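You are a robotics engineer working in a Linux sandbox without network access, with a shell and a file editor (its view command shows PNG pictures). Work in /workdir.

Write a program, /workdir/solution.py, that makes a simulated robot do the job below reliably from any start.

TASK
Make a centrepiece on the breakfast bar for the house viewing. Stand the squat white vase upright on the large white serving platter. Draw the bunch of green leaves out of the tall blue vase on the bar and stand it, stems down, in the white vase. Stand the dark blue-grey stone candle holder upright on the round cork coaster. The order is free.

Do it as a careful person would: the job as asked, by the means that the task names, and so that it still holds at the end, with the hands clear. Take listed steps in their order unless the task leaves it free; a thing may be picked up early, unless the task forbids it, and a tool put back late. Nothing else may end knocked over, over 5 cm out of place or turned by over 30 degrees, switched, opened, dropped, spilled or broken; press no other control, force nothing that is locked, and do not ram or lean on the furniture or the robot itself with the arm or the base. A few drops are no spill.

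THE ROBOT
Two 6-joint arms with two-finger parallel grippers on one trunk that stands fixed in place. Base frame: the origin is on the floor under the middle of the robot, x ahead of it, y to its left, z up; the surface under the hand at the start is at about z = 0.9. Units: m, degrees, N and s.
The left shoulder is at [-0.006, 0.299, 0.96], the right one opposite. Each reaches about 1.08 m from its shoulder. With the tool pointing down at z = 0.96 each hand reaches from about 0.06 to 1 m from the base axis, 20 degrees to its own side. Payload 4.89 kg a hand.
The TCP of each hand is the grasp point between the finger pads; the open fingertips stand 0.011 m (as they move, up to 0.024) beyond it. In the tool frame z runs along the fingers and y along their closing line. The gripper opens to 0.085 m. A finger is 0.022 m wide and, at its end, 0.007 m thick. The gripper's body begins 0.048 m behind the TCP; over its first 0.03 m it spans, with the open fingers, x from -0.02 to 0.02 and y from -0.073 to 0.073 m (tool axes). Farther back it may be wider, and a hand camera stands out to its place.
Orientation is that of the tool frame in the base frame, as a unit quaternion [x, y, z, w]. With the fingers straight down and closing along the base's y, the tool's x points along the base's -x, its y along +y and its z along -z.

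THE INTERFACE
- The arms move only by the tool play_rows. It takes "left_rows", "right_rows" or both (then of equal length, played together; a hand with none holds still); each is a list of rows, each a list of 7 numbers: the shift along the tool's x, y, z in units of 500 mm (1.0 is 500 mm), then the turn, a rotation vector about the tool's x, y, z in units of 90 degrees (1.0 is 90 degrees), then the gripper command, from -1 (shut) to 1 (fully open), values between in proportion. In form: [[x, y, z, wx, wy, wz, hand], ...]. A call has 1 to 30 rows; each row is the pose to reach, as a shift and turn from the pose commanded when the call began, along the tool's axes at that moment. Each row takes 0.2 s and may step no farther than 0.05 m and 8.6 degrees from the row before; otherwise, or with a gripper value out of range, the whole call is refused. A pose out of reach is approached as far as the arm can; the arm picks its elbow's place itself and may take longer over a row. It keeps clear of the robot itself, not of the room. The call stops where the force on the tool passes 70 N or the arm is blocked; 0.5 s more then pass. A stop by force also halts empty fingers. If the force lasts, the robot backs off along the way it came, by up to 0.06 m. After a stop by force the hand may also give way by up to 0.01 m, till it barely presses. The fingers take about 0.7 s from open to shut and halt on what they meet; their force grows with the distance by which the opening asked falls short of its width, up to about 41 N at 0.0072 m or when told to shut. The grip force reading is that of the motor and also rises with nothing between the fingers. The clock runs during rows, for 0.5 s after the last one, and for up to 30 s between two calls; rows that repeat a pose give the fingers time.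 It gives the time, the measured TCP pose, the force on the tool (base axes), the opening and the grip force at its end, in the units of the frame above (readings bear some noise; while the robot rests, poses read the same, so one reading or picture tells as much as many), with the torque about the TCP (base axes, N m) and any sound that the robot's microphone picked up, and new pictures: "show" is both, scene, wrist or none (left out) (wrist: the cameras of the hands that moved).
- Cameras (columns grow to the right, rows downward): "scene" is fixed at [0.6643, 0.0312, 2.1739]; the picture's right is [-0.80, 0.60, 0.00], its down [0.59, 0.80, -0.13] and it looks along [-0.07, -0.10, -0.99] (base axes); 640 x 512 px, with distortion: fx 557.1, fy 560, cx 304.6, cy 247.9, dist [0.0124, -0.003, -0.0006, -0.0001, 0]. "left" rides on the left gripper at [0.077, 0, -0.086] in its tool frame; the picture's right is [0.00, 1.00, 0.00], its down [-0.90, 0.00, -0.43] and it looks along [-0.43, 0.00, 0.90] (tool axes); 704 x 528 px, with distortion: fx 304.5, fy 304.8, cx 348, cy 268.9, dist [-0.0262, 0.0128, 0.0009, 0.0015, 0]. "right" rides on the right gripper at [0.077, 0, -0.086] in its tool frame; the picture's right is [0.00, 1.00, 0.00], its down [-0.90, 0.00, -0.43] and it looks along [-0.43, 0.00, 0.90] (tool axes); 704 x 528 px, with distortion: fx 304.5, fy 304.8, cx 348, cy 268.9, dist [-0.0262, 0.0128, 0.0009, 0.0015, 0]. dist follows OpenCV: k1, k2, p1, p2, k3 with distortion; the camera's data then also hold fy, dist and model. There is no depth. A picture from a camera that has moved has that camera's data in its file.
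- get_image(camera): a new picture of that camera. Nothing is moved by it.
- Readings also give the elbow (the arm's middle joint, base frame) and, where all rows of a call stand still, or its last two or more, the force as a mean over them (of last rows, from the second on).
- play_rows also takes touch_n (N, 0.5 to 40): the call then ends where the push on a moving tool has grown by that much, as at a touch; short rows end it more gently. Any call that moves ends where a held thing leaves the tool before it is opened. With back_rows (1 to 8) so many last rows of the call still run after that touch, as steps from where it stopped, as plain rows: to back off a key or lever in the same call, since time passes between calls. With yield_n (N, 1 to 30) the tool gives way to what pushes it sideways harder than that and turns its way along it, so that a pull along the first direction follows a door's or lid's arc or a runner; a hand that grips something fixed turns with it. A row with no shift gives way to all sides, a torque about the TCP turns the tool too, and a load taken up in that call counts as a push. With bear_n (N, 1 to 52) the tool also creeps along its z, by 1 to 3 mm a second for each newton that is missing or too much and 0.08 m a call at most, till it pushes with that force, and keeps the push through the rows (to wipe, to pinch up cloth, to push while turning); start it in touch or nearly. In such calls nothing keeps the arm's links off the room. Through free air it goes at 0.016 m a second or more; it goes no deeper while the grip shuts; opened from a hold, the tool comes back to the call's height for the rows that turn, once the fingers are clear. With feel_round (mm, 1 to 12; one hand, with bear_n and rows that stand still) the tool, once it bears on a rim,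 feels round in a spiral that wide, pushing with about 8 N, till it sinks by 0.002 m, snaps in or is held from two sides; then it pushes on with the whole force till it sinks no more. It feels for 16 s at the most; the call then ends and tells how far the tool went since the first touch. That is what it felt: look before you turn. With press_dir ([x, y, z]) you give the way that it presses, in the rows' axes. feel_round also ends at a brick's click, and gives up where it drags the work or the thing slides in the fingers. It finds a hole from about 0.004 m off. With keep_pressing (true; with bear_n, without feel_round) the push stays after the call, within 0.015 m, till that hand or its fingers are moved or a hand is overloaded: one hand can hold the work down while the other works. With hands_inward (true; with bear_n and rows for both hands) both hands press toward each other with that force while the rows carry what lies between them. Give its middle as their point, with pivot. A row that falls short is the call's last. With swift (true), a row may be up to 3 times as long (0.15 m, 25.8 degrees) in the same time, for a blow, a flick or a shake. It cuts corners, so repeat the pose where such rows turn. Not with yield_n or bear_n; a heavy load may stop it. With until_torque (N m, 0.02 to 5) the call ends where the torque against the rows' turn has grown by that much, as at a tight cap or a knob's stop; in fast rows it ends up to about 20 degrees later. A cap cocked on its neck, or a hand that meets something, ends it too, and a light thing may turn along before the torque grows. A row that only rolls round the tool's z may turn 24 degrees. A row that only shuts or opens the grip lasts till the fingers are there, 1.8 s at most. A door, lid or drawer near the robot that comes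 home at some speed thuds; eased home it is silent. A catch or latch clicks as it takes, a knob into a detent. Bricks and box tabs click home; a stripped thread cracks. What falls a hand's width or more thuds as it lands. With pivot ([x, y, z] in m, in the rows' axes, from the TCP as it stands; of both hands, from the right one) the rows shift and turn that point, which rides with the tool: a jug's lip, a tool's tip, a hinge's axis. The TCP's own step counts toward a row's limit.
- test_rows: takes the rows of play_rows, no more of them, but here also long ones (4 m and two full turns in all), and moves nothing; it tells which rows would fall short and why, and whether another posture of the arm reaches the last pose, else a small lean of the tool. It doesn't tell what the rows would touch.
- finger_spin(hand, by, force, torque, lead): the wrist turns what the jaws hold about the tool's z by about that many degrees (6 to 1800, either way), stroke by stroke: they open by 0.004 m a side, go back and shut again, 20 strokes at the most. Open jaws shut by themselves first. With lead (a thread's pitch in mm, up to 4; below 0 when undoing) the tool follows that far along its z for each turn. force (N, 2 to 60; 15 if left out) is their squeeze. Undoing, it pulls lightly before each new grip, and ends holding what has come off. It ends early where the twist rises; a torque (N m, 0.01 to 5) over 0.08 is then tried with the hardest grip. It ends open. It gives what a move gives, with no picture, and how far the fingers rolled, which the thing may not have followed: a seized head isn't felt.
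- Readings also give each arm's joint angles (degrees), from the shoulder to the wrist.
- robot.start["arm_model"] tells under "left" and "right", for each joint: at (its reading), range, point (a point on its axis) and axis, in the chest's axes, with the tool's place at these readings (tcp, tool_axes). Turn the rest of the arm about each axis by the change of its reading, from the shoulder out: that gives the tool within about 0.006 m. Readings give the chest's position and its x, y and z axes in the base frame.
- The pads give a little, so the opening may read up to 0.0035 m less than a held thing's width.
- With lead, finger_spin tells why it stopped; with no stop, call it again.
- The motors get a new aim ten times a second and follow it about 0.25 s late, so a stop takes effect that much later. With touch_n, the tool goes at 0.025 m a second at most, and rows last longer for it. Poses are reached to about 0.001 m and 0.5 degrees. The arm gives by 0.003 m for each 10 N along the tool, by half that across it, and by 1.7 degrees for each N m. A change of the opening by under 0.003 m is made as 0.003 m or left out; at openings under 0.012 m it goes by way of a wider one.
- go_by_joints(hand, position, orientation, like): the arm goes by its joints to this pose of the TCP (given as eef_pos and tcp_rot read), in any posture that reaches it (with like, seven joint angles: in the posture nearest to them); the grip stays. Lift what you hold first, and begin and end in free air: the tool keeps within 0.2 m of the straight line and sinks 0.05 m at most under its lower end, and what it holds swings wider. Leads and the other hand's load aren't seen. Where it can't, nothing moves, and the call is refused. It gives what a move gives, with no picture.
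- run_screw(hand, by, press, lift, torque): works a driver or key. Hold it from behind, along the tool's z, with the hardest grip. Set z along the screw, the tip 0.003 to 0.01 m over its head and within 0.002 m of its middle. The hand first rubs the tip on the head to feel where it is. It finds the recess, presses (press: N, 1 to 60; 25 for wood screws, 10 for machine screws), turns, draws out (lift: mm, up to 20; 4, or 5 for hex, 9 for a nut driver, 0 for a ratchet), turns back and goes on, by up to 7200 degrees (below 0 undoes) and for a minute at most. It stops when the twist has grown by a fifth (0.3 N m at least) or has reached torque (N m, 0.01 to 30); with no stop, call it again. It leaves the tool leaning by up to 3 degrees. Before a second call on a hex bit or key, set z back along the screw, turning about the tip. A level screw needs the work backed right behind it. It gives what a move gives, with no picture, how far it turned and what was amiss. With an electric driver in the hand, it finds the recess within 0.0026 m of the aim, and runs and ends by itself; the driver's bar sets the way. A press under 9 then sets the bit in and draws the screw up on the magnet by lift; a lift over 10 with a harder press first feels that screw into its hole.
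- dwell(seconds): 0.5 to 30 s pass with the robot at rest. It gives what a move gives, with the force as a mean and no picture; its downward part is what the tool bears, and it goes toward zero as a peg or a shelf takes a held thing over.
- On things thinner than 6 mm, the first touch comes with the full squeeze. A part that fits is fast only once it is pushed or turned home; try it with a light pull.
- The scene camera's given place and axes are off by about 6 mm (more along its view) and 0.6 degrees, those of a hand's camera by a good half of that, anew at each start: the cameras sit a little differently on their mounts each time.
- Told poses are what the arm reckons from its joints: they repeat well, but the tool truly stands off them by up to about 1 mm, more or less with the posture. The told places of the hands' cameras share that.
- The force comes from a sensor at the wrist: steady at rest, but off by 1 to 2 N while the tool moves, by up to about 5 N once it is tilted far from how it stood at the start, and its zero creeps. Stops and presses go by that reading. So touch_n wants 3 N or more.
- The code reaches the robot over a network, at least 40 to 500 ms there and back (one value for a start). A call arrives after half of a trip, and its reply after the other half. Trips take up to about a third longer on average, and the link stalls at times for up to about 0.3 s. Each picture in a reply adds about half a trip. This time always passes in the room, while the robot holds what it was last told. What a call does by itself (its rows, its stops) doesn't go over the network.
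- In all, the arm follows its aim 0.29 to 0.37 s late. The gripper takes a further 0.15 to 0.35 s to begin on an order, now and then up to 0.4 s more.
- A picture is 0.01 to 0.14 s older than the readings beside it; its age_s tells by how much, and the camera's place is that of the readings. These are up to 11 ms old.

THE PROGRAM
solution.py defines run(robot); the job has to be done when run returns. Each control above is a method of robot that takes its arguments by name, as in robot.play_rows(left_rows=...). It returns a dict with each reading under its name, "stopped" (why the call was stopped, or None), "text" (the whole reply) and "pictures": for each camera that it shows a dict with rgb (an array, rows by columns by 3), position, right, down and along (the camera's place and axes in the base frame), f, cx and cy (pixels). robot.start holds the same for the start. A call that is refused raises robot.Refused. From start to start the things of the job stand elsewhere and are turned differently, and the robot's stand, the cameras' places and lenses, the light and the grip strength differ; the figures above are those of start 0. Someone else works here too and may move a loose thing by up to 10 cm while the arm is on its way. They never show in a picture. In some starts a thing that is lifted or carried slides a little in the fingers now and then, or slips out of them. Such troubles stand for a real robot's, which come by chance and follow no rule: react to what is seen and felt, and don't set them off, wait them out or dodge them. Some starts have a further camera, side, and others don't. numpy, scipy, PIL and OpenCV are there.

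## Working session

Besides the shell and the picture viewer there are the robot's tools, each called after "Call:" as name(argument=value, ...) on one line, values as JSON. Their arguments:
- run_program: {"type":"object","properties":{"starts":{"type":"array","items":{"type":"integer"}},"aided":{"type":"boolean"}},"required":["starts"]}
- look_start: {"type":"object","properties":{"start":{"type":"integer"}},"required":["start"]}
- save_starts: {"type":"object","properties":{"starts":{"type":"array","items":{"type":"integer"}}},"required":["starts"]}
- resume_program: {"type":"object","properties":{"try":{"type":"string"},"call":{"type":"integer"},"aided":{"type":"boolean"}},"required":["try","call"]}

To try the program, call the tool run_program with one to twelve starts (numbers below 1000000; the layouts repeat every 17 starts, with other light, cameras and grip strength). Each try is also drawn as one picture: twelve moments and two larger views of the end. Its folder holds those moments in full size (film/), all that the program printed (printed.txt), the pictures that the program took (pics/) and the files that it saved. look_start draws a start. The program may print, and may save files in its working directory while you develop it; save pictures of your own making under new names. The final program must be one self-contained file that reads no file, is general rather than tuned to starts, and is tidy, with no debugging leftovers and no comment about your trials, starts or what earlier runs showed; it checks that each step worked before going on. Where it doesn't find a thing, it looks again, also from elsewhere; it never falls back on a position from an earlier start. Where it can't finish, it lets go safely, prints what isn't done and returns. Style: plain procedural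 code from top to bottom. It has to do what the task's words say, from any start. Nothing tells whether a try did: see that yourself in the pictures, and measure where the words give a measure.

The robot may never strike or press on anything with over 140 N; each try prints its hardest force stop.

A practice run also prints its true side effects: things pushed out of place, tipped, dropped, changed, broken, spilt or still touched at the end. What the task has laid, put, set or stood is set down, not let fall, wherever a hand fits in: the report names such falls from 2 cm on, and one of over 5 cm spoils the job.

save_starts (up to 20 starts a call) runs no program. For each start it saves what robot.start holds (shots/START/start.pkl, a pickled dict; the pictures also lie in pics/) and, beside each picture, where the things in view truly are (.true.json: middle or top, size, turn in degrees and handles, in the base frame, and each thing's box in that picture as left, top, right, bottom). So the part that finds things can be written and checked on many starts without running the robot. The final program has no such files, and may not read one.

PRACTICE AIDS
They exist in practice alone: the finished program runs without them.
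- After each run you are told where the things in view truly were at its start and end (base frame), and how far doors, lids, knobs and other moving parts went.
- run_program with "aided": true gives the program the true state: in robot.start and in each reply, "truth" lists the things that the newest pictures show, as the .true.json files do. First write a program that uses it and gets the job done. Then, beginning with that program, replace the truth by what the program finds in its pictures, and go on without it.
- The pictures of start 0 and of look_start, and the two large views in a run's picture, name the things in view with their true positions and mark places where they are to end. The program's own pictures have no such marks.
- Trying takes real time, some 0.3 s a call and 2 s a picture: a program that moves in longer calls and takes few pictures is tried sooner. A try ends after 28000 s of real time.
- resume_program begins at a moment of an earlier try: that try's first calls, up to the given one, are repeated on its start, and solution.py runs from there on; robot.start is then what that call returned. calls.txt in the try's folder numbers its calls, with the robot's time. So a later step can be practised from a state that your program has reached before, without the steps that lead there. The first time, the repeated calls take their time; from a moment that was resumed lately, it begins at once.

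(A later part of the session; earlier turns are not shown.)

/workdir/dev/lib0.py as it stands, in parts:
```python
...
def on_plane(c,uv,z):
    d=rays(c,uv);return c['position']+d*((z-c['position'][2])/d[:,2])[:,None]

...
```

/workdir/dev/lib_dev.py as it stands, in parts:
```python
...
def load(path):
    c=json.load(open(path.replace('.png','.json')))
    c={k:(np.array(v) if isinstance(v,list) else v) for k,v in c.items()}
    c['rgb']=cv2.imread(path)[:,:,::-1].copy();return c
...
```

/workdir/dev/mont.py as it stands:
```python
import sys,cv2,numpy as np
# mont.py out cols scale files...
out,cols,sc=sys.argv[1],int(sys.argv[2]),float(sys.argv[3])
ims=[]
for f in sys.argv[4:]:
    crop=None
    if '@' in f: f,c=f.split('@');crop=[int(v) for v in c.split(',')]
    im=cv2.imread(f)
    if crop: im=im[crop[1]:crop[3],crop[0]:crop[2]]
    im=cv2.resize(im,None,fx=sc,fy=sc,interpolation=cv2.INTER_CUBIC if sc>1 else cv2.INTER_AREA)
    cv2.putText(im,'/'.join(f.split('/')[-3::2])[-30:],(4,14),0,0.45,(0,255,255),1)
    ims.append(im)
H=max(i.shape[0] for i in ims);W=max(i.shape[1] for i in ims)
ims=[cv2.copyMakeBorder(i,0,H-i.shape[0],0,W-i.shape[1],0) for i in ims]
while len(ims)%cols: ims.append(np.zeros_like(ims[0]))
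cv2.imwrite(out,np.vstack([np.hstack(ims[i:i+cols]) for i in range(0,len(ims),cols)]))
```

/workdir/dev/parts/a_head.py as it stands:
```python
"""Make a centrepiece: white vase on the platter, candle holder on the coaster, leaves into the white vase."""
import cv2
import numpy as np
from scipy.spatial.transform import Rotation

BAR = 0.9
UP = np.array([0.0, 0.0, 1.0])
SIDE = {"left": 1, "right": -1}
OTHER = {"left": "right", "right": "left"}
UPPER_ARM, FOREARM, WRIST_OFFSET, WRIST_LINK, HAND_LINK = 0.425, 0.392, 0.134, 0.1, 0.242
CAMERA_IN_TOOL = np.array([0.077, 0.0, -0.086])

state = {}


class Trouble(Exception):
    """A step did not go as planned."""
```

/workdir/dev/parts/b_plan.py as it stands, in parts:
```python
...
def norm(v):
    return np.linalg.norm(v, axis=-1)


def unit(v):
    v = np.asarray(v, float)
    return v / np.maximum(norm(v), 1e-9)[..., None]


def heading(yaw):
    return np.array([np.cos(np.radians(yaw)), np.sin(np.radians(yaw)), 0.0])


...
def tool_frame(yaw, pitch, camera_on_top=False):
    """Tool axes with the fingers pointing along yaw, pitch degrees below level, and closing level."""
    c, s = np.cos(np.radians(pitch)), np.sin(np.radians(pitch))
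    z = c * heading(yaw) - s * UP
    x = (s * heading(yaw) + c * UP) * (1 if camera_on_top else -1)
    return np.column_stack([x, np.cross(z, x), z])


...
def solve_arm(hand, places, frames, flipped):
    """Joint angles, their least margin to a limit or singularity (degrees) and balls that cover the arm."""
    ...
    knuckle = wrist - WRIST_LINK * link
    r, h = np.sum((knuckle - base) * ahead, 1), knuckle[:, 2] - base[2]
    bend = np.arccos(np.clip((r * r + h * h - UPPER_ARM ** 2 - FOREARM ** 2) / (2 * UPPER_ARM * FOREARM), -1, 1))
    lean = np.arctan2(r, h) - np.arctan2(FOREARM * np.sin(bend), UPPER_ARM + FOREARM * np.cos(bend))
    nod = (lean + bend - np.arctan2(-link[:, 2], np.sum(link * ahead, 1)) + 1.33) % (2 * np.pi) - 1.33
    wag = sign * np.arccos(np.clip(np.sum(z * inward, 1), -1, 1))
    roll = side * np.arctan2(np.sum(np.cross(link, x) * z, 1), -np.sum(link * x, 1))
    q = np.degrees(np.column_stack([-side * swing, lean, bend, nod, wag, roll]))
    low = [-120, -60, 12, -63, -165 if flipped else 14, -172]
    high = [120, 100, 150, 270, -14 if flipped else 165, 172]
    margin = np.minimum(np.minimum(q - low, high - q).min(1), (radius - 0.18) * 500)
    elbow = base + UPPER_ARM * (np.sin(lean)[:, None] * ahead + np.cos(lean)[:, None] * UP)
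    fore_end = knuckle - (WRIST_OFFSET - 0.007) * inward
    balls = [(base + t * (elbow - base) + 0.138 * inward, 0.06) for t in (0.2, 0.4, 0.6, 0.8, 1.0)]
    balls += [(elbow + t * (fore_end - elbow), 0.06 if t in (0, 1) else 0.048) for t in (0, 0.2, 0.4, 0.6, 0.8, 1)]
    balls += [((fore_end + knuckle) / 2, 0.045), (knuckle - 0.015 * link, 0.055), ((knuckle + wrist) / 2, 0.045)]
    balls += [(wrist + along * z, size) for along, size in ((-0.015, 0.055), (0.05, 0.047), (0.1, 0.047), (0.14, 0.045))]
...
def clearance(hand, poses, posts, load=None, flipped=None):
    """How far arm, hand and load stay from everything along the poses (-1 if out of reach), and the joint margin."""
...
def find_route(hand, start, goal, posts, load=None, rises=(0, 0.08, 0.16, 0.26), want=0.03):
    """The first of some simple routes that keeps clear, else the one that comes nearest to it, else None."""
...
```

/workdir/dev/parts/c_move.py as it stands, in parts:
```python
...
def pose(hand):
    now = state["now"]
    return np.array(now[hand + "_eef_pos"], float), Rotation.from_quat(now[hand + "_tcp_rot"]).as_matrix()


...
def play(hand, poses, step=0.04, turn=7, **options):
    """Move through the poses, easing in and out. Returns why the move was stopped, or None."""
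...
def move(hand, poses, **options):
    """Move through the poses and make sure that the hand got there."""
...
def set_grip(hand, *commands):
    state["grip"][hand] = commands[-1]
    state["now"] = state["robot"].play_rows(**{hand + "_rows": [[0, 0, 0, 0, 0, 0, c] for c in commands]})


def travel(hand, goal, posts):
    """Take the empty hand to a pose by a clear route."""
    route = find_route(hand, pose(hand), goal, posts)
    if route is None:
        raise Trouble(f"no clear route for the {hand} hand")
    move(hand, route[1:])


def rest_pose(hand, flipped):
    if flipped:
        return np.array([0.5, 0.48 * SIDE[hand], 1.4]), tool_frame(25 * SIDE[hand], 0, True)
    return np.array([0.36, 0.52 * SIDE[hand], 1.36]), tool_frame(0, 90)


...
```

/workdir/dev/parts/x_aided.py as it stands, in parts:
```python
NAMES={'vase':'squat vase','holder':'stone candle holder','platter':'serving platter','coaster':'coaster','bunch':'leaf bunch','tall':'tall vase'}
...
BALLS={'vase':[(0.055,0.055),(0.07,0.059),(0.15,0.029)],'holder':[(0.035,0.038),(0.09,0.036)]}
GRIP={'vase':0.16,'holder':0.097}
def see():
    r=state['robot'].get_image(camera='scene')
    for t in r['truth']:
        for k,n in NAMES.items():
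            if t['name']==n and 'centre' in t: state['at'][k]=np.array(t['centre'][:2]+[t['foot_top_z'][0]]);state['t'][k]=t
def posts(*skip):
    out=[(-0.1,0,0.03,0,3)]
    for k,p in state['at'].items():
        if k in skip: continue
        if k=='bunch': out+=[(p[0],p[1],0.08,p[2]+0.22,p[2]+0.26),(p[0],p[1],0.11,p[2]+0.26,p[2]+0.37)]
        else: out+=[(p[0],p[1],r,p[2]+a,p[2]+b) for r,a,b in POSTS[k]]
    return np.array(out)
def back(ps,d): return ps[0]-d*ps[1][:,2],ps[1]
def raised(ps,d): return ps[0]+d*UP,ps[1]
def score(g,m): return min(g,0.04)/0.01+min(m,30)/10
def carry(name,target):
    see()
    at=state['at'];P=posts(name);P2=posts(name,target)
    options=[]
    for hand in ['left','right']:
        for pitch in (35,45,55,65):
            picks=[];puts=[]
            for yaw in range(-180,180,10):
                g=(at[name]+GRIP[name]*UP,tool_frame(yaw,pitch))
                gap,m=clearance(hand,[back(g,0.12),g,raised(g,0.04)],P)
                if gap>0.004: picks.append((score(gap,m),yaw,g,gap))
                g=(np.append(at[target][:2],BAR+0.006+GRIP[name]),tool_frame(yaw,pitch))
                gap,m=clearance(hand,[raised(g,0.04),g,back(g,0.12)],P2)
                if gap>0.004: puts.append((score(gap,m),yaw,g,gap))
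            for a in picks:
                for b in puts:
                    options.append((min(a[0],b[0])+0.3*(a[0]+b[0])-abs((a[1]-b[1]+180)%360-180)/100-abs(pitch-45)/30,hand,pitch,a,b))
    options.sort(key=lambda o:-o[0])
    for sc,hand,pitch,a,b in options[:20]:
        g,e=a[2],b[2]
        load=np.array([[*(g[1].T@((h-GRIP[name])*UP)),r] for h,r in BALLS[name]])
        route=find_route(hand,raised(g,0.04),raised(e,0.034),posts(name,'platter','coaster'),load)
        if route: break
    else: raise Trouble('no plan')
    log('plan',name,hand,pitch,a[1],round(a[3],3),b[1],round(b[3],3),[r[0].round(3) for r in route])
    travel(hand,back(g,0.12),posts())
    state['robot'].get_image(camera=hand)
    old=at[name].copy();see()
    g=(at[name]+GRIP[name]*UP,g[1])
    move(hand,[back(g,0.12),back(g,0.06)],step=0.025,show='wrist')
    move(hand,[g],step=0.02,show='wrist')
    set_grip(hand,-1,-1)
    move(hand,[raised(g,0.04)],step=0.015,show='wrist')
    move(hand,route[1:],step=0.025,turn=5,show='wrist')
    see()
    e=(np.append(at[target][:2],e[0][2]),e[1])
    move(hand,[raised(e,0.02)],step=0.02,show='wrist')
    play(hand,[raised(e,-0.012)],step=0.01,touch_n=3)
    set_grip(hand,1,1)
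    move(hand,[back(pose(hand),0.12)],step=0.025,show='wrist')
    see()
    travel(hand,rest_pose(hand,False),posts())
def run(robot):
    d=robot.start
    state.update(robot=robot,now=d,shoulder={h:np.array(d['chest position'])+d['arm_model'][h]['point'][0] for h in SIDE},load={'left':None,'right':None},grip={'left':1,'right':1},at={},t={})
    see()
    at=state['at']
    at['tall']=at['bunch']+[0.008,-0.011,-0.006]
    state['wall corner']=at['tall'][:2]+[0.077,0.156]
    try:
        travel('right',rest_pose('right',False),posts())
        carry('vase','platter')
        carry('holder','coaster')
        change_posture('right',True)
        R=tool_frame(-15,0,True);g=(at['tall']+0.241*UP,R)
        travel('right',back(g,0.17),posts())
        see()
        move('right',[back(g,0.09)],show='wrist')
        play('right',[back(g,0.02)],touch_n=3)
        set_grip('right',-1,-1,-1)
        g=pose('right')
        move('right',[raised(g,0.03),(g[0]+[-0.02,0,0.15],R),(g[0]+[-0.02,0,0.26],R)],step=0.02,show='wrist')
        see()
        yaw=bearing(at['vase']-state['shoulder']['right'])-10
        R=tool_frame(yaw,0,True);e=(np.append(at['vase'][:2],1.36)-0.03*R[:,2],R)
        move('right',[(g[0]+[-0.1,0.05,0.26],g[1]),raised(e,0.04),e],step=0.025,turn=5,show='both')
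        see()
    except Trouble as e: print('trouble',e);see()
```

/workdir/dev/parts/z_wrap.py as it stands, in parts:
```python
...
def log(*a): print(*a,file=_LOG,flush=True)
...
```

View /workdir/dev/m.png

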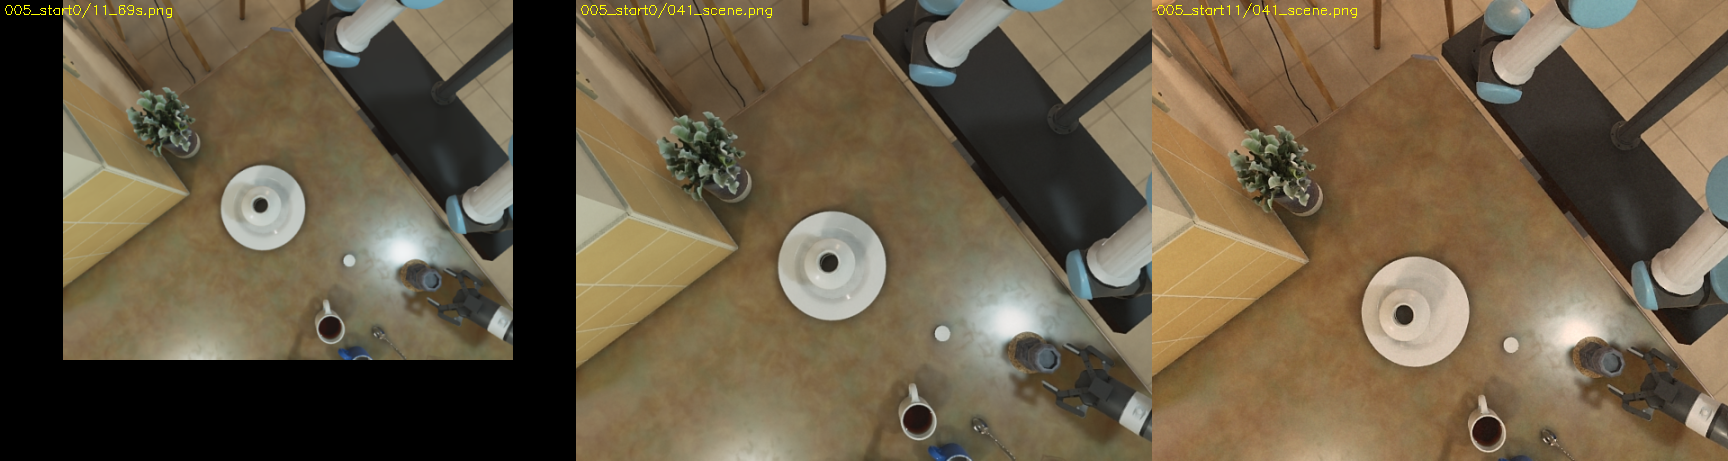

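```bash
cd /workdir && grep -v -e mug -e teaspoon runs/005_start11/log.txt | sed -n '29,44p' | cut -c1-260; cat > dev/t3.py <<'E'
import pickle,lib0
exec(''.join(open(f'dev/parts/{n}.py').read() for n in ['a_head','b_plan','c_move']))
np.set_printoptions(precision=3,suppress=True)
d=pickle.load(open('shots/0/start.pkl','rb'))
state.update(now=d,shoulder={h:np.array(d['chest position'])+d['arm_model'][h]['point'][0] for h in SIDE},load={'left':None,'right':None})
for p in [(0.4182, 0.4052, 1.0022),(0.4087, 0.4291, 1.0214),(0.4137, 0.3879, 1.0028),(0.4039, 0.4143, 1.0234)]:
    print(solve_arm('left',np.array([p]),tool_frame(-70,35)[None],False)[:2])
for s,uv in [(0,(420,150)),(0,(600,375)),(0,(325,42)),(0,(230,85)),(13,(300,144)),(12,(500,140)),(12,(108,290))]:
    c=pickle.load(open(f'shots/{s}/start.pkl','rb'))['pictures']['scene'];print(s,lib0.on_plane(c,uv,0.9))
E
python3 dev/t3.py; python3 dev/mont.py dev/m.png 4 0.65 runs/005_start0/pics/0{06,08,09,14,25,28,29,34}_left.png 2>&1 | tail -1; ls runs/005_start0/pics/*left.png | xargs -n1 basename | tr '\n' ' '
```

```text
17 get_image scene
18 29.7 play left 16 [0.3601, 0.5202, 1.3585] F [-0.4, -0.9, 0.4] w 0.0851 0.1   
19 get_image scene
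plan holder left 35 -50 0.015 -70 0.084 [array([ 0.684, -0.322,  1.037]), array([0.549, 0.033, 1.037]), array([0.414, 0.388, 1.037])]
20 35.9 play left 24 [0.621, -0.2456, 1.0658] F [0.4, 2.3, 0.8] w 0.0851 0.0   
      true stone candle holder [0.705, -0.266, 0.962] -70.0 0 0.9
21 get_image left
      true stone candle holder [0.709, -0.253, 0.962] -70.0 0 0.9
22 get_image scene
      true stone candle holder [0.713, -0.241, 0.962] -71.0 0 0.9
23 38.4 play left 8 [0.6821, -0.2037, 1.0322] F [0.9, 1.5, 0.3] w 0.0851 0.0 wrist  
24 40.2 play left 5 [0.7127, -0.2415, 0.997] F [0.9, 1.9, 0.4] w 0.0851 0.0 wrist  the left forearm leant on something, up to 7 N
      true squat vase [0.721, 0.023, 0.993] -82.0 0 0.905
25 42.3 play left 2 [0.7128, -0.2412, 0.9969] F [1.0, 1.8, 0.7] w 0.0665 29.7   
26 44.0 play left 5 [0.7131, -0.2412, 1.0362] F [0.5, 1.7, -6.0] w 0.0665 29.5 wrist  
      true stone candle holder [0.714, -0.241, 1.002] -70.0 0 0.939
(array([[ -53.973,  -17.155,  131.663,   75.916,   47.209, -139.595]]), array([18.337]))
(array([[ -57.876,  -17.347,  128.184,   69.592,   49.715, -143.594]]), array([21.816]))
(array([[ -52.701,  -19.539,  133.266,   76.074,   46.424, -138.222]]), array([16.734]))
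(array([[ -57.151,  -19.686,  129.448,   68.985,   49.239, -142.874]]), array([20.552]))
0 [[ 0.213 -0.121  0.9  ]]
0 [[0.209 0.524 0.9  ]]
0 [[ 0.232 -0.468  0.9  ]]
0 [[ 0.479 -0.517  0.9  ]]
13 [[ 0.299 -0.07   0.9  ]]
12 [[0.217 0.522 0.9  ]]
12 [[ 0.552 -0.516  0.9  ]]

000_left.png 005_left.png 007_left.png 008_left.png 011_left.png 012_left.png 015_left.png 019_left.png 025_left.png 027_left.png 028_left.png 031_left.png 032_left.png 034_left.png 036_left.png 040_left.png 
```

```bash
cd /workdir && sed -i 's/low = \[-120, -60, 12/low = [-48, -60, 12/' dev/parts/b_plan.py && sed -i 's/np.array(\[0.36, 0.52 \* SIDE\[hand\], 1.36\])/np.array([0.36, 0.42 * SIDE[hand], 1.38])/' dev/parts/c_move.py && python3 - <<'E'
s=open('dev/parts/x_aided.py').read()
s=s.replace("""    old=at[name].copy();see()
""","""    old=at[name].copy();oldt=at[target].copy();see()
    if norm(old-at[name])>0.01 or norm(oldt-at[target])>0.01:
        log('MOVED');state['robot'].dwell(seconds=4);return carry(name,target)
""")
s=s.replace("for pitch in (35,45,55,65):","for pitch in ((35,45,55) if name=='vase' else (45,55,65,75)):").replace("abs(pitch-45)/30","abs(pitch-55)/30")
s=s.replace("""    move(hand,route[1:],step=0.025,turn=5,show='wrist')
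    see()
""","""    move(hand,route[1:],step=0.025,turn=5,show='wrist')
    old=at[target].copy();see()
    if norm(old-at[target])>0.005: log('TMOVED');state['robot'].dwell(seconds=4);see()
""")
s=s.replace("""        see()
    except Trouble""","""        see()
        mouth=at['vase']+0.176*UP
        views=[]
        for yaw in range(-170,30,10):
            R=tool_frame(yaw,35);v=(mouth+0.1*UP-0.28*heading(yaw)-R@CAMERA_IN_TOOL,R)
            gap,m=clearance('left',[v],posts())
            if gap>0.015: views.append((score(gap,m),yaw,v))
        pairs=sorted([(min(a[0],b[0])-abs(abs(a[1]-b[1])-70)/30,a[1],b[1],a[2],b[2]) for a in views for b in views if 50<=a[1]-b[1]<=100],key=lambda o:-o[0])
        log('views',[(round(v[0],1),v[1]) for v in views],pairs[0][1:3])
        for v in pairs[0][3:]:
            travel('left',v,posts());state['robot'].get_image(camera='left')
    except Trouble""")
s=s.replace("except Trouble as e: print('trouble',e);see()","except Trouble as e: log('TROUBLE',e);state['robot'].dwell(seconds=2);see();state['robot'].get_image(camera='left');state['robot'].get_image(camera='right')")
open('dev/parts/x_aided.py','w').write(s)
E
cd dev/parts && cat a_head.py b_plan.py c_move.py x_aided.py z_wrap.py > ../../solution.py
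```

```text
(no output)
```

Call:
run_program(starts=[1,2,3,5,7,8,9,10,12,14], aided=true)

```text
start 1: the program ran to its end; ended at 34 s after 23 calls; force stops 0; side effects: none; picture: runs/006_start1/film.png
truly, at the start (base frame, m): stone candle holder middle [0.684, -0.272, 0.962], turned -68.0 degrees; coaster middle [0.392, 0.504, 0.903], turned 117.0 degrees; squat vase middle [0.65, -0.015, 0.988], turned -15.0 degrees; serving platter middle [0.377, 0.021, 0.912], turned -65.0 degrees; leaf bunch middle [0.75, -0.32, 1.092], turned -90.0 degrees; white vase top [0.65, -0.015, 0.906], turned -15.0 degrees
truly, at the end (base frame, m): stone candle holder middle [0.684, -0.272, 0.962], turned -68.0 degrees; coaster middle [0.392, 0.504, 0.903], turned 117.0 degrees; squat vase middle [0.376, 0.023, 0.993], turned -15.0 degrees; serving platter middle [0.377, 0.021, 0.912], turned -65.0 degrees; leaf bunch middle [0.75, -0.32, 1.092], turned -90.0 degrees

start 2: the program ran to its end; ended at 34 s after 23 calls; force stops 0; side effects: none; picture: runs/006_start2/film.png
truly, at the start (base frame, m): stone candle holder middle [0.734, -0.272, 0.962], turned -68.0 degrees; coaster middle [0.555, 0.416, 0.903], turned 24.0 degrees; squat vase middle [0.771, -0.095, 0.988], turned -40.0 degrees; serving platter middle [0.49, -0.07, 0.912], turned -156.0 degrees; leaf bunch middle [0.8, -0.32, 1.092], turned -90.0 degrees; white vase top [0.771, -0.095, 0.906], turned -40.0 degrees
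truly, at the end (base frame, m): stone candle holder middle [0.734, -0.272, 0.962], turned -68.0 degrees; coaster middle [0.555, 0.416, 0.903], turned 24.0 degrees; squat vase middle [0.49, -0.07, 0.993], turned -40.0 degrees; serving platter middle [0.49, -0.07, 0.912], turned -156.0 degrees; leaf bunch middle [0.8, -0.32, 1.092], turned -90.0 degrees

start 3: the program ran to its end; ended at 40 s after 23 calls; force stops 0; side effects: none; picture: runs/006_start3/film.png
truly, at the start (base frame, m): stone candle holder middle [0.684, -0.272, 0.962], turned -68.0 degrees; coaster middle [0.501, 0.495, 0.903], turned 59.0 degrees; squat vase middle [0.857, -0.018, 0.988], turned -173.0 degrees; serving platter middle [0.433, -0.018, 0.912], turned -100.0 degrees; leaf bunch middle [0.75, -0.32, 1.092], turned -90.0 degrees
truly, at the end (base frame, m): stone candle holder middle [0.684, -0.272, 0.962], turned -68.0 degrees; coaster middle [0.501, 0.495, 0.903], turned 59.0 degrees; squat vase middle [0.433, -0.017, 0.993], turned -173.0 degrees; serving platter middle [0.433, -0.018, 0.912], turned -100.0 degrees; leaf bunch middle [0.75, -0.32, 1.092], turned -90.0 degrees

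start 5: the program ran to its end; ended at 36 s after 23 calls; force stops 0; side effects: none; picture: runs/006_start5/film.png
truly, at the start (base frame, m): stone candle holder middle [0.684, -0.222, 0.962], turned -68.0 degrees; coaster middle [0.374, 0.41, 0.903], turned 97.0 degrees; squat vase middle [0.735, -0.028, 0.988], turned 19.0 degrees; serving platter middle [0.451, -0.007, 0.912], turned 73.0 degrees; leaf bunch middle [0.75, -0.27, 1.092], turned -90.0 degrees
truly, at the end (base frame, m): stone candle holder middle [0.684, -0.222, 0.962], turned -68.0 degrees; coaster middle [0.374, 0.41, 0.903], turned 97.0 degrees; squat vase middle [0.451, -0.007, 0.993], turned 19.0 degrees; serving platter middle [0.451, -0.007, 0.912], turned 73.0 degrees; leaf bunch middle [0.75, -0.27, 1.092], turned -90.0 degrees

start 7: the program ran to its end; ended at 45 s after 23 calls; force stops 0; side effects: none; picture: runs/006_start7/film.png
truly, at the start (base frame, m): stone candle holder middle [0.684, -0.222, 0.962], turned -68.0 degrees; coaster middle [0.444, 0.603, 0.903], turned -116.0 degrees; squat vase middle [0.849, -0.033, 0.988], turned 58.0 degrees; serving platter middle [0.497, 0.078, 0.912], turned 90.0 degrees; leaf bunch middle [0.75, -0.27, 1.092], turned -90.0 degrees
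truly, at the end (base frame, m): stone candle holder middle [0.684, -0.222, 0.962], turned -68.0 degrees; coaster middle [0.444, 0.603, 0.903], turned -116.0 degrees; squat vase middle [0.497, 0.077, 0.993], turned 59.0 degrees; serving platter middle [0.497, 0.078, 0.912], turned 90.0 degrees; leaf bunch middle [0.75, -0.27, 1.092], turned -90.0 degrees

start 8: the program ran to its end; ended at 39 s after 23 calls; force stops 0; side effects: none; picture: runs/006_start8/film.png
truly, at the start (base frame, m): stone candle holder middle [0.684, -0.222, 0.962], turned -68.0 degrees; coaster middle [0.462, 0.624, 0.903], turned 105.0 degrees; squat vase middle [0.768, -0.14, 0.988], turned -90.0 degrees; serving platter middle [0.708, 0.152, 0.912], turned -171.0 degrees; leaf bunch middle [0.75, -0.27, 1.092], turned -90.0 degrees
truly, at the end (base frame, m): stone candle holder middle [0.684, -0.222, 0.962], turned -68.0 degrees; coaster middle [0.462, 0.624, 0.903], turned 105.0 degrees; squat vase middle [0.708, 0.151, 0.993], turned -90.0 degrees; serving platter middle [0.708, 0.152, 0.912], turned -171.0 degrees; leaf bunch middle [0.75, -0.27, 1.092], turned -90.0 degrees; white vase top [0.708, 0.151, 0.911], turned -90.0 degrees

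start 9: the program ran to its end; ended at 35 s after 23 calls; force stops 0; side effects: none; picture: runs/006_start9/film.png
truly, at the start (base frame, m): stone candle holder middle [0.734, -0.272, 0.962], turned -68.0 degrees; coaster middle [0.631, 0.188, 0.903], turned 18.0 degrees; squat vase middle [0.766, -0.033, 0.988], turned 18.0 degrees; serving platter middle [0.413, 0.126, 0.912], turned 89.0 degrees; leaf bunch middle [0.8, -0.32, 1.092], turned -90.0 degrees; white vase top [0.766, -0.033, 0.906], turned 18.0 degrees
truly, at the end (base frame, m): stone candle holder middle [0.734, -0.272, 0.962], turned -68.0 degrees; coaster middle [0.631, 0.188, 0.903], turned 18.0 degrees; squat vase middle [0.413, 0.126, 0.993], turned 18.0 degrees; serving platter middle [0.413, 0.126, 0.912], turned 89.0 degrees; leaf bunch middle [0.8, -0.32, 1.092], turned -90.0 degrees

start 10: the program ran to its end; ended at 37 s after 23 calls; force stops 0; side effects: none; picture: runs/006_start10/film.png
truly, at the start (base frame, m): stone candle holder middle [0.684, -0.222, 0.962], turned -68.0 degrees; coaster middle [0.45, 0.553, 0.903], turned 64.0 degrees; squat vase middle [0.658, 0.044, 0.988], turned -99.0 degrees; serving platter middle [0.375, 0.146, 0.912], turned -100.0 degrees; leaf bunch middle [0.75, -0.27, 1.092], turned -90.0 degrees
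truly, at the end (base frame, m): stone candle holder middle [0.684, -0.222, 0.962], turned -68.0 degrees; coaster middle [0.45, 0.553, 0.903], turned 64.0 degrees; squat vase middle [0.375, 0.145, 0.993], turned -99.0 degrees; serving platter middle [0.375, 0.146, 0.912], turned -100.0 degrees; leaf bunch middle [0.75, -0.27, 1.092], turned -90.0 degrees

start 12: the program ran to its end; ended at 49 s after 28 calls; force stops 0; side effects: none; picture: runs/006_start12/film.png
truly, at the start (base frame, m): stone candle holder middle [0.684, -0.322, 0.962], turned -68.0 degrees; coaster middle [0.443, 0.483, 0.903], turned -94.0 degrees; squat vase middle [0.768, -0.24, 0.988], turned -90.0 degrees; serving platter middle [0.59, 0.022, 0.912], turned 71.0 degrees; leaf bunch middle [0.75, -0.37, 1.092], turned -90.0 degrees; tealight middle [0.56, 0.24, 0.908], turned -90.0 degrees
truly, at the end (base frame, m): stone candle holder middle [0.684, -0.322, 0.962], turned -68.0 degrees; coaster middle [0.443, 0.483, 0.903], turned -94.0 degrees; squat vase middle [0.587, 0.02, 0.993], turned -96.0 degrees; serving platter middle [0.59, 0.022, 0.912], turned 71.0 degrees; leaf bunch middle [0.75, -0.37, 1.092], turned -90.0 degrees

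start 14: the program ran to its end; ended at 20 s after 15 calls; force stops 0; side effects: squat vase was let fall 4 cm into its place; picture: runs/006_start14/film.png
truly, at the start (base frame, m): stone candle holder middle [0.734, -0.272, 0.962], turned -68.0 degrees; coaster middle [0.519, 0.559, 0.903], turned 57.0 degrees; squat vase middle [0.937, -0.103, 0.988], turned -113.0 degrees; serving platter middle [0.427, 0.043, 0.912], turned 113.0 degrees; leaf bunch middle [0.8, -0.32, 1.092], turned -90.0 degrees; white vase top [0.937, -0.103, 0.906], turned -113.0 degrees
truly, at the end (base frame, m): stone candle holder middle [0.734, -0.272, 0.962], turned -68.0 degrees; coaster middle [0.519, 0.559, 0.903], turned 57.0 degrees; squat vase middle [0.893, -0.091, 0.988], turned -116.0 degrees; serving platter middle [0.427, 0.043, 0.912], turned 113.0 degrees; leaf bunch middle [0.8, -0.32, 1.092], turned -90.0 degrees; white vase top [0.893, -0.091, 0.906], turned -116.0 degrees; tall vase middle [0.808, -0.331, 1.013], turned -90.0 degrees
```

```bash
cd /workdir && for d in $(ls -d runs/006*); do echo $d; grep -E 'plan|MOVED|TROUBLE|leant|left the tool|thud|sound|views' $d/log.txt | sed 's/array//g' | cut -c1-200; done
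```

```text
runs/006_start1
plan vase left 55 -120 0.09 -120 0.105 [([ 0.65 , -0.015,  1.1  ]), ([0.514, 0.003, 1.1  ]), ([0.377, 0.021, 1.1  ])]
TROUBLE no plan
runs/006_start10
plan vase left 55 -120 0.091 -120 0.103 [([0.658, 0.044, 1.1  ]), ([0.516, 0.095, 1.1  ]), ([0.375, 0.146, 1.1  ])]
TROUBLE no plan
runs/006_start12
plan vase left 35 -50 0.022 -60 0.103 [([ 0.768, -0.24 ,  1.1  ]), ([ 0.679, -0.109,  1.1  ]), ([0.59 , 0.022, 1.1  ])]
MOVED
plan vase left 55 -50 0.065 -50 0.104 [([ 0.791, -0.165,  1.1  ]), ([ 0.69 , -0.072,  1.1  ]), ([0.59 , 0.022, 1.1  ])]
TROUBLE no plan
runs/006_start14
plan vase left 35 -50 0.03 -80 0.096 [([ 0.937, -0.103,  1.1  ]), ([ 0.682, -0.03 ,  1.1  ]), ([0.427, 0.043, 1.1  ])]
11 17.1 play left 24 [0.8161, -0.0688, 1.1004] F [-2.5, -1.2, 1.6] w 0.0 26.8 wrist  stopped in row 6 (left hand): the held thing left the tool; the commanded pose is now the measured one
TROUBLE the left hand was stopped: stopped in row 6 (left hand): the held thing left the tool; the commanded pose is now the measured one
runs/006_start2
plan vase left 55 -80 0.082 -80 0.104 [([ 0.771, -0.095,  1.1  ]), ([ 0.631, -0.082,  1.1  ]), ([ 0.49, -0.07,  1.1 ])]
TROUBLE no plan
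runs/006_start3
plan vase left 55 -60 0.08 -60 0.101 [([ 0.857, -0.018,  1.1  ]), ([ 0.645, -0.018,  1.1  ]), ([ 0.433, -0.018,  1.1  ])]
TROUBLE no plan
runs/006_start5
plan vase left 55 -100 0.087 -100 0.105 [([ 0.735, -0.028,  1.1  ]), ([ 0.593, -0.018,  1.1  ]), ([ 0.451, -0.007,  1.1  ])]
TROUBLE no plan
runs/006_start7
plan vase left 55 -60 0.061 -60 0.1 [([ 0.849, -0.033,  1.1  ]), ([0.673, 0.022, 1.1  ]), ([0.497, 0.078, 1.1  ])]
TROUBLE no plan
runs/006_start8
plan vase left 35 -50 0.022 -50 0.101 [([ 0.768, -0.14 ,  1.1  ]), ([0.738, 0.006, 1.1  ]), ([0.708, 0.152, 1.1  ])]
TROUBLE no plan
runs/006_start9
plan vase left 55 30 0.073 30 0.069 [([ 0.766, -0.033,  1.1  ]), ([0.59 , 0.046, 1.1  ]), ([0.413, 0.126, 1.1  ])]
TROUBLE no plan
```

```bash
cd /workdir && ls dev dev/parts && tail -12 runs/006_start14/log.txt | cut -c1-200 && cat > dev/t3.py <<'E'
import pickle,json
exec(''.join(open(f'dev/parts/{n}.py').read() for n in ['a_head','b_plan','c_move','x_aided']))
np.set_printoptions(precision=3,suppress=True,linewidth=200)
for s in (3,):
    d=pickle.load(open(f'shots/{s}/start.pkl','rb'))
    state.update(now=d,shoulder={h:np.array(d['chest position'])+d['arm_model'][h]['point'][0] for h in SIDE},load={'left':None,'right':None},at={})
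    d['right_eef_pos']=[0.36,-0.42,1.38]
    at=state['at']
    for t in json.load(open(f'shots/{s}/pics/000_scene.true.json'))['things']:
        for k,n in NAMES.items():
            if t['name']==n: at[k]=np.array(t['centre'][:2]+[t['foot_top_z'][0]])
    at['tall']=at['bunch']+[0.008,-0.011,-0.006];state['wall corner']=at['tall'][:2]+[0.077,0.156]
    at['vase']=at['platter']+0.005*UP
    for hand in SIDE:
      for pitch in (35,45,55,65,75):
        row=[]
        for yaw in range(-100,70,10):
            g=(at['holder']+0.097*UP,tool_frame(yaw,pitch))
            gap,m=clearance(hand,[back(g,0.12),g,raised(g,0.04)],posts('holder'))
            row.append('   .' if gap==-1 else f'{gap*1000:4.0f}')
        print(hand,pitch,''.join(row))
E
python3 dev/t3.py
```

```text
dev:
e1.py
ids.py
lib0.py
lib_dev.py
m.png
m0.png
m1.png
m2.png
mont.py
parts
t1.py
t2.py
t3.py
tab.py

dev/parts:
a_head.py
b_plan.py
c_move.py
x_aided.py
z_wrap.py
      true squat vase [0.893, -0.091, 0.988] -116.0 0 0.9
TROUBLE the left hand was stopped: stopped in row 6 (left hand): the held thing left the tool; the commanded pose is now the measured one
12 dwell time_s: 19.8
left_eef_pos: [0.8161, -0.0688, 1.1005]
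left_tcp_rot: [0.423, 0.779, -0.221, 0.407]
left_ft_force: [-2.0, -1.0, 1.5]
left_mean force: [-2.19, -0.98, 1.48]
left_torque: [0.05, -0.11, 0.26]
13 get_image scene
14 get_image left
15 get_image right
cpu 0.972482388
left 35   -4   2   9  12 -20 -47 -37 -19 -21 -17 -12 -14 -11   .   .   .   .
left 45   -4  -4  -4  -3  -3  -2  -2  -2  -2  -3  -4  -4  -4   .   .   .   .
left 55  -16  -9  -9  -9  -9  -9  -9  -9  -9  -9  -9  -9   .   .   .   .   .
left 65    . -32 -29 -26 -25 -23 -23 -23 -24 -25 -27   .   .   .   .   .   .
left 75    .   .   .   .   .   .   .   .   .   .   .   .   .   .   .   .   .
right 35  -48 -21   7  12  14  15  16  16  15  14  12   4  -3  -8 -11 -16 -26
right 45  -55 -28  -4  -3  -3  -2  -2  -2  -2  -3  -4  -4  -4  -8 -11 -19 -28
right 55  -55 -32  -9  -9  -9  -9  -9  -9  -9  -9  -9  -9 -11 -17 -25 -31 -34
right 65  -52 -32 -29 -26 -25 -23 -23 -23 -24 -25 -27 -29 -32 -38 -45 -47 -49
right 75  -54 -50 -49 -49 -49 -49 -49 -49 -49 -49 -49 -49 -50 -55 -55 -59 -66
```

```bash
cd /workdir && python3 dev/mont.py dev/m.png 4 0.6 runs/005_start0/pics/0{05,08,12,15,25,28,34,40}_left.png
```

```text
(no output)
```

View /workdir/dev/m.png

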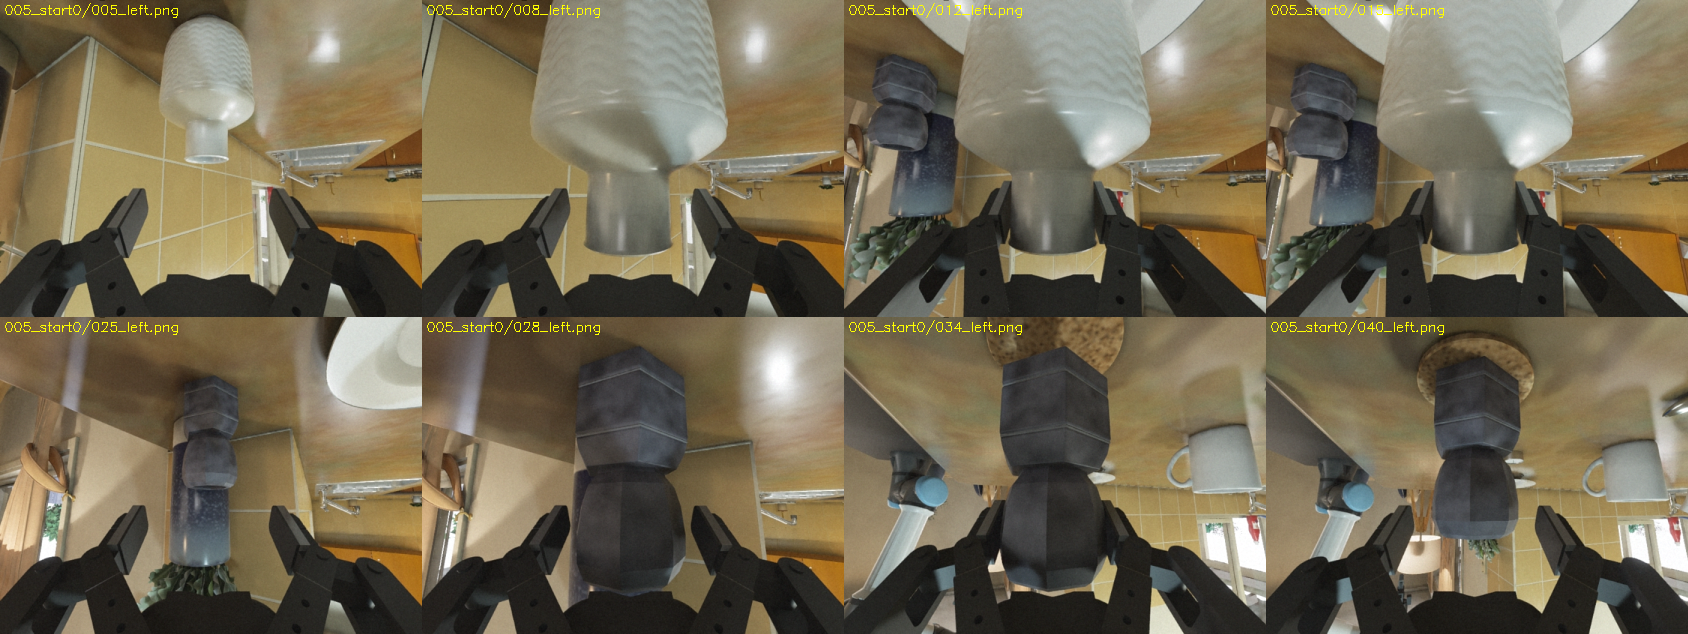

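```bash
cd /workdir && python3 - <<'E'
s=open('dev/parts/x_aided.py').read()
s=s.replace("out+=[(p[0],p[1],0.08,p[2]+0.22,p[2]+0.26),(p[0],p[1],0.11,p[2]+0.26,p[2]+0.37)]","out+=[(p[0]+0.005,p[1]-0.005,0.07,p[2]+0.22,p[2]+0.245),(p[0]+0.005,p[1]-0.005,0.098,p[2]+0.245,p[2]+0.37)]")
a=s.index("def carry");b=s.index("def run")
s=s[:a]+'''def out_of(g): return g[0]+0.035*UP-0.05*unit(g[1][:,2]*[1,1,0]),g[1]
def plan(name,target):
    at=state['at'];P=posts(name);P2=posts(name,target)
    options=[]
    for hand in ['left','right']:
        for pitch in (30,37,45,55):
            picks=[];puts=[]
            for yaw in range(-180,180,10):
                g=(at[name]+GRIP[name]*UP,tool_frame(yaw,pitch))
                gap,m=clearance(hand,[back(g,0.12),g,raised(g,0.012),out_of(g)],P)
                if gap>0.004: picks.append((score(gap,m),yaw,g,gap))
                g=(np.append(at[target][:2],BAR+0.006+GRIP[name]),tool_frame(yaw,pitch))
                gap,m=clearance(hand,[raised(g,0.03),g,back(g,0.12)],P2)
                if gap>0.004: puts.append((score(gap,m),yaw,g,gap))
            for a in picks:
                for b in puts:
                    options.append((min(a[0],b[0])+0.3*(a[0]+b[0])-abs((a[1]-b[1]+180)%360-180)/100-abs(pitch-45)/30,hand,pitch,a,b))
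    options.sort(key=lambda o:-o[0])
    for sc,hand,pitch,a,b in options[:8]:
        g,e=a[2],b[2]
        load=np.array([[*(g[1].T@((h-GRIP[name])*UP)),r] for h,r in BALLS[name]])
        route=find_route(hand,out_of(g),raised(e,0.03),posts(name,'platter','coaster'),load,rises=(0,))
        if route: return hand,pitch,a,b,route
def carry(name,target):
    see();at=state['at']
    if state['t'][name]['tilt']>10: raise Trouble('tipped')
    pl=plan(name,target)
    if not pl: raise Trouble('no plan')
    hand,pitch,a,b,route=pl;g,e=a[2],b[2]
    log('plan',name,hand,pitch,a[1],round(a[3],3),b[1],round(b[3],3),route[1][0].round(2))
    travel(hand,back(g,0.12),posts())
    state['robot'].get_image(camera=hand)
    old=at[name].copy();oldt=at[target].copy();see()
    if norm(old-at[name])>0.003 or norm(oldt-at[target])>0.01:
        log('MOVED');state['robot'].dwell(seconds=4);return carry(name,target)
    move(hand,[back(g,0.06)],step=0.025,show='wrist')
    move(hand,[g],step=0.02)
    set_grip(hand,-1,-1)
    try:
        move(hand,[raised(g,0.012),out_of(g)],step=0.015,show='wrist')
        move(hand,route[1:],step=0.025,turn=5,show='wrist')
        old=at[target].copy();see()
        if norm(old-at[target])>0.005: log('TMOVED');state['robot'].dwell(seconds=4);see()
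        e=(np.append(at[target][:2],e[0][2]),e[1])
        move(hand,[raised(e,0.02)],step=0.02,show='wrist')
    except Trouble as t:
        log('SLIP',t);set_grip(hand,1,1);move(hand,[back(raised(pose(hand),0.05),0.08)],show='wrist');return carry(name,target)
    play(hand,[raised(e,-0.012)],step=0.01,touch_n=3)
    set_grip(hand,1,1)
    move(hand,[back(pose(hand),0.12)],step=0.025,show='wrist')
    travel(hand,rest_pose(hand,False),posts())
    see()
'''+s[b:]
s=s.replace("""        carry('vase','platter')
        carry('holder','coaster')
""","""        pl=plan('holder','coaster')
        if pl and min(pl[2][3],pl[3][3])>0.015: carry('holder','coaster');carry('vase','platter')
        else:
            carry('vase','platter')
            if plan('holder','coaster'): carry('holder','coaster')
            else: log('NOHOLDER')
""")
s=s.replace("        see()\n        move('right',[back(g,0.09)]","        state['robot'].get_image(camera='right');see()\n        move('right',[back(g,0.09)]")
open('dev/parts/x_aided.py','w').write(s)
E
cd dev/parts && cat a_head.py b_plan.py c_move.py x_aided.py z_wrap.py > ../../solution.py
```

```text
(no output)
```

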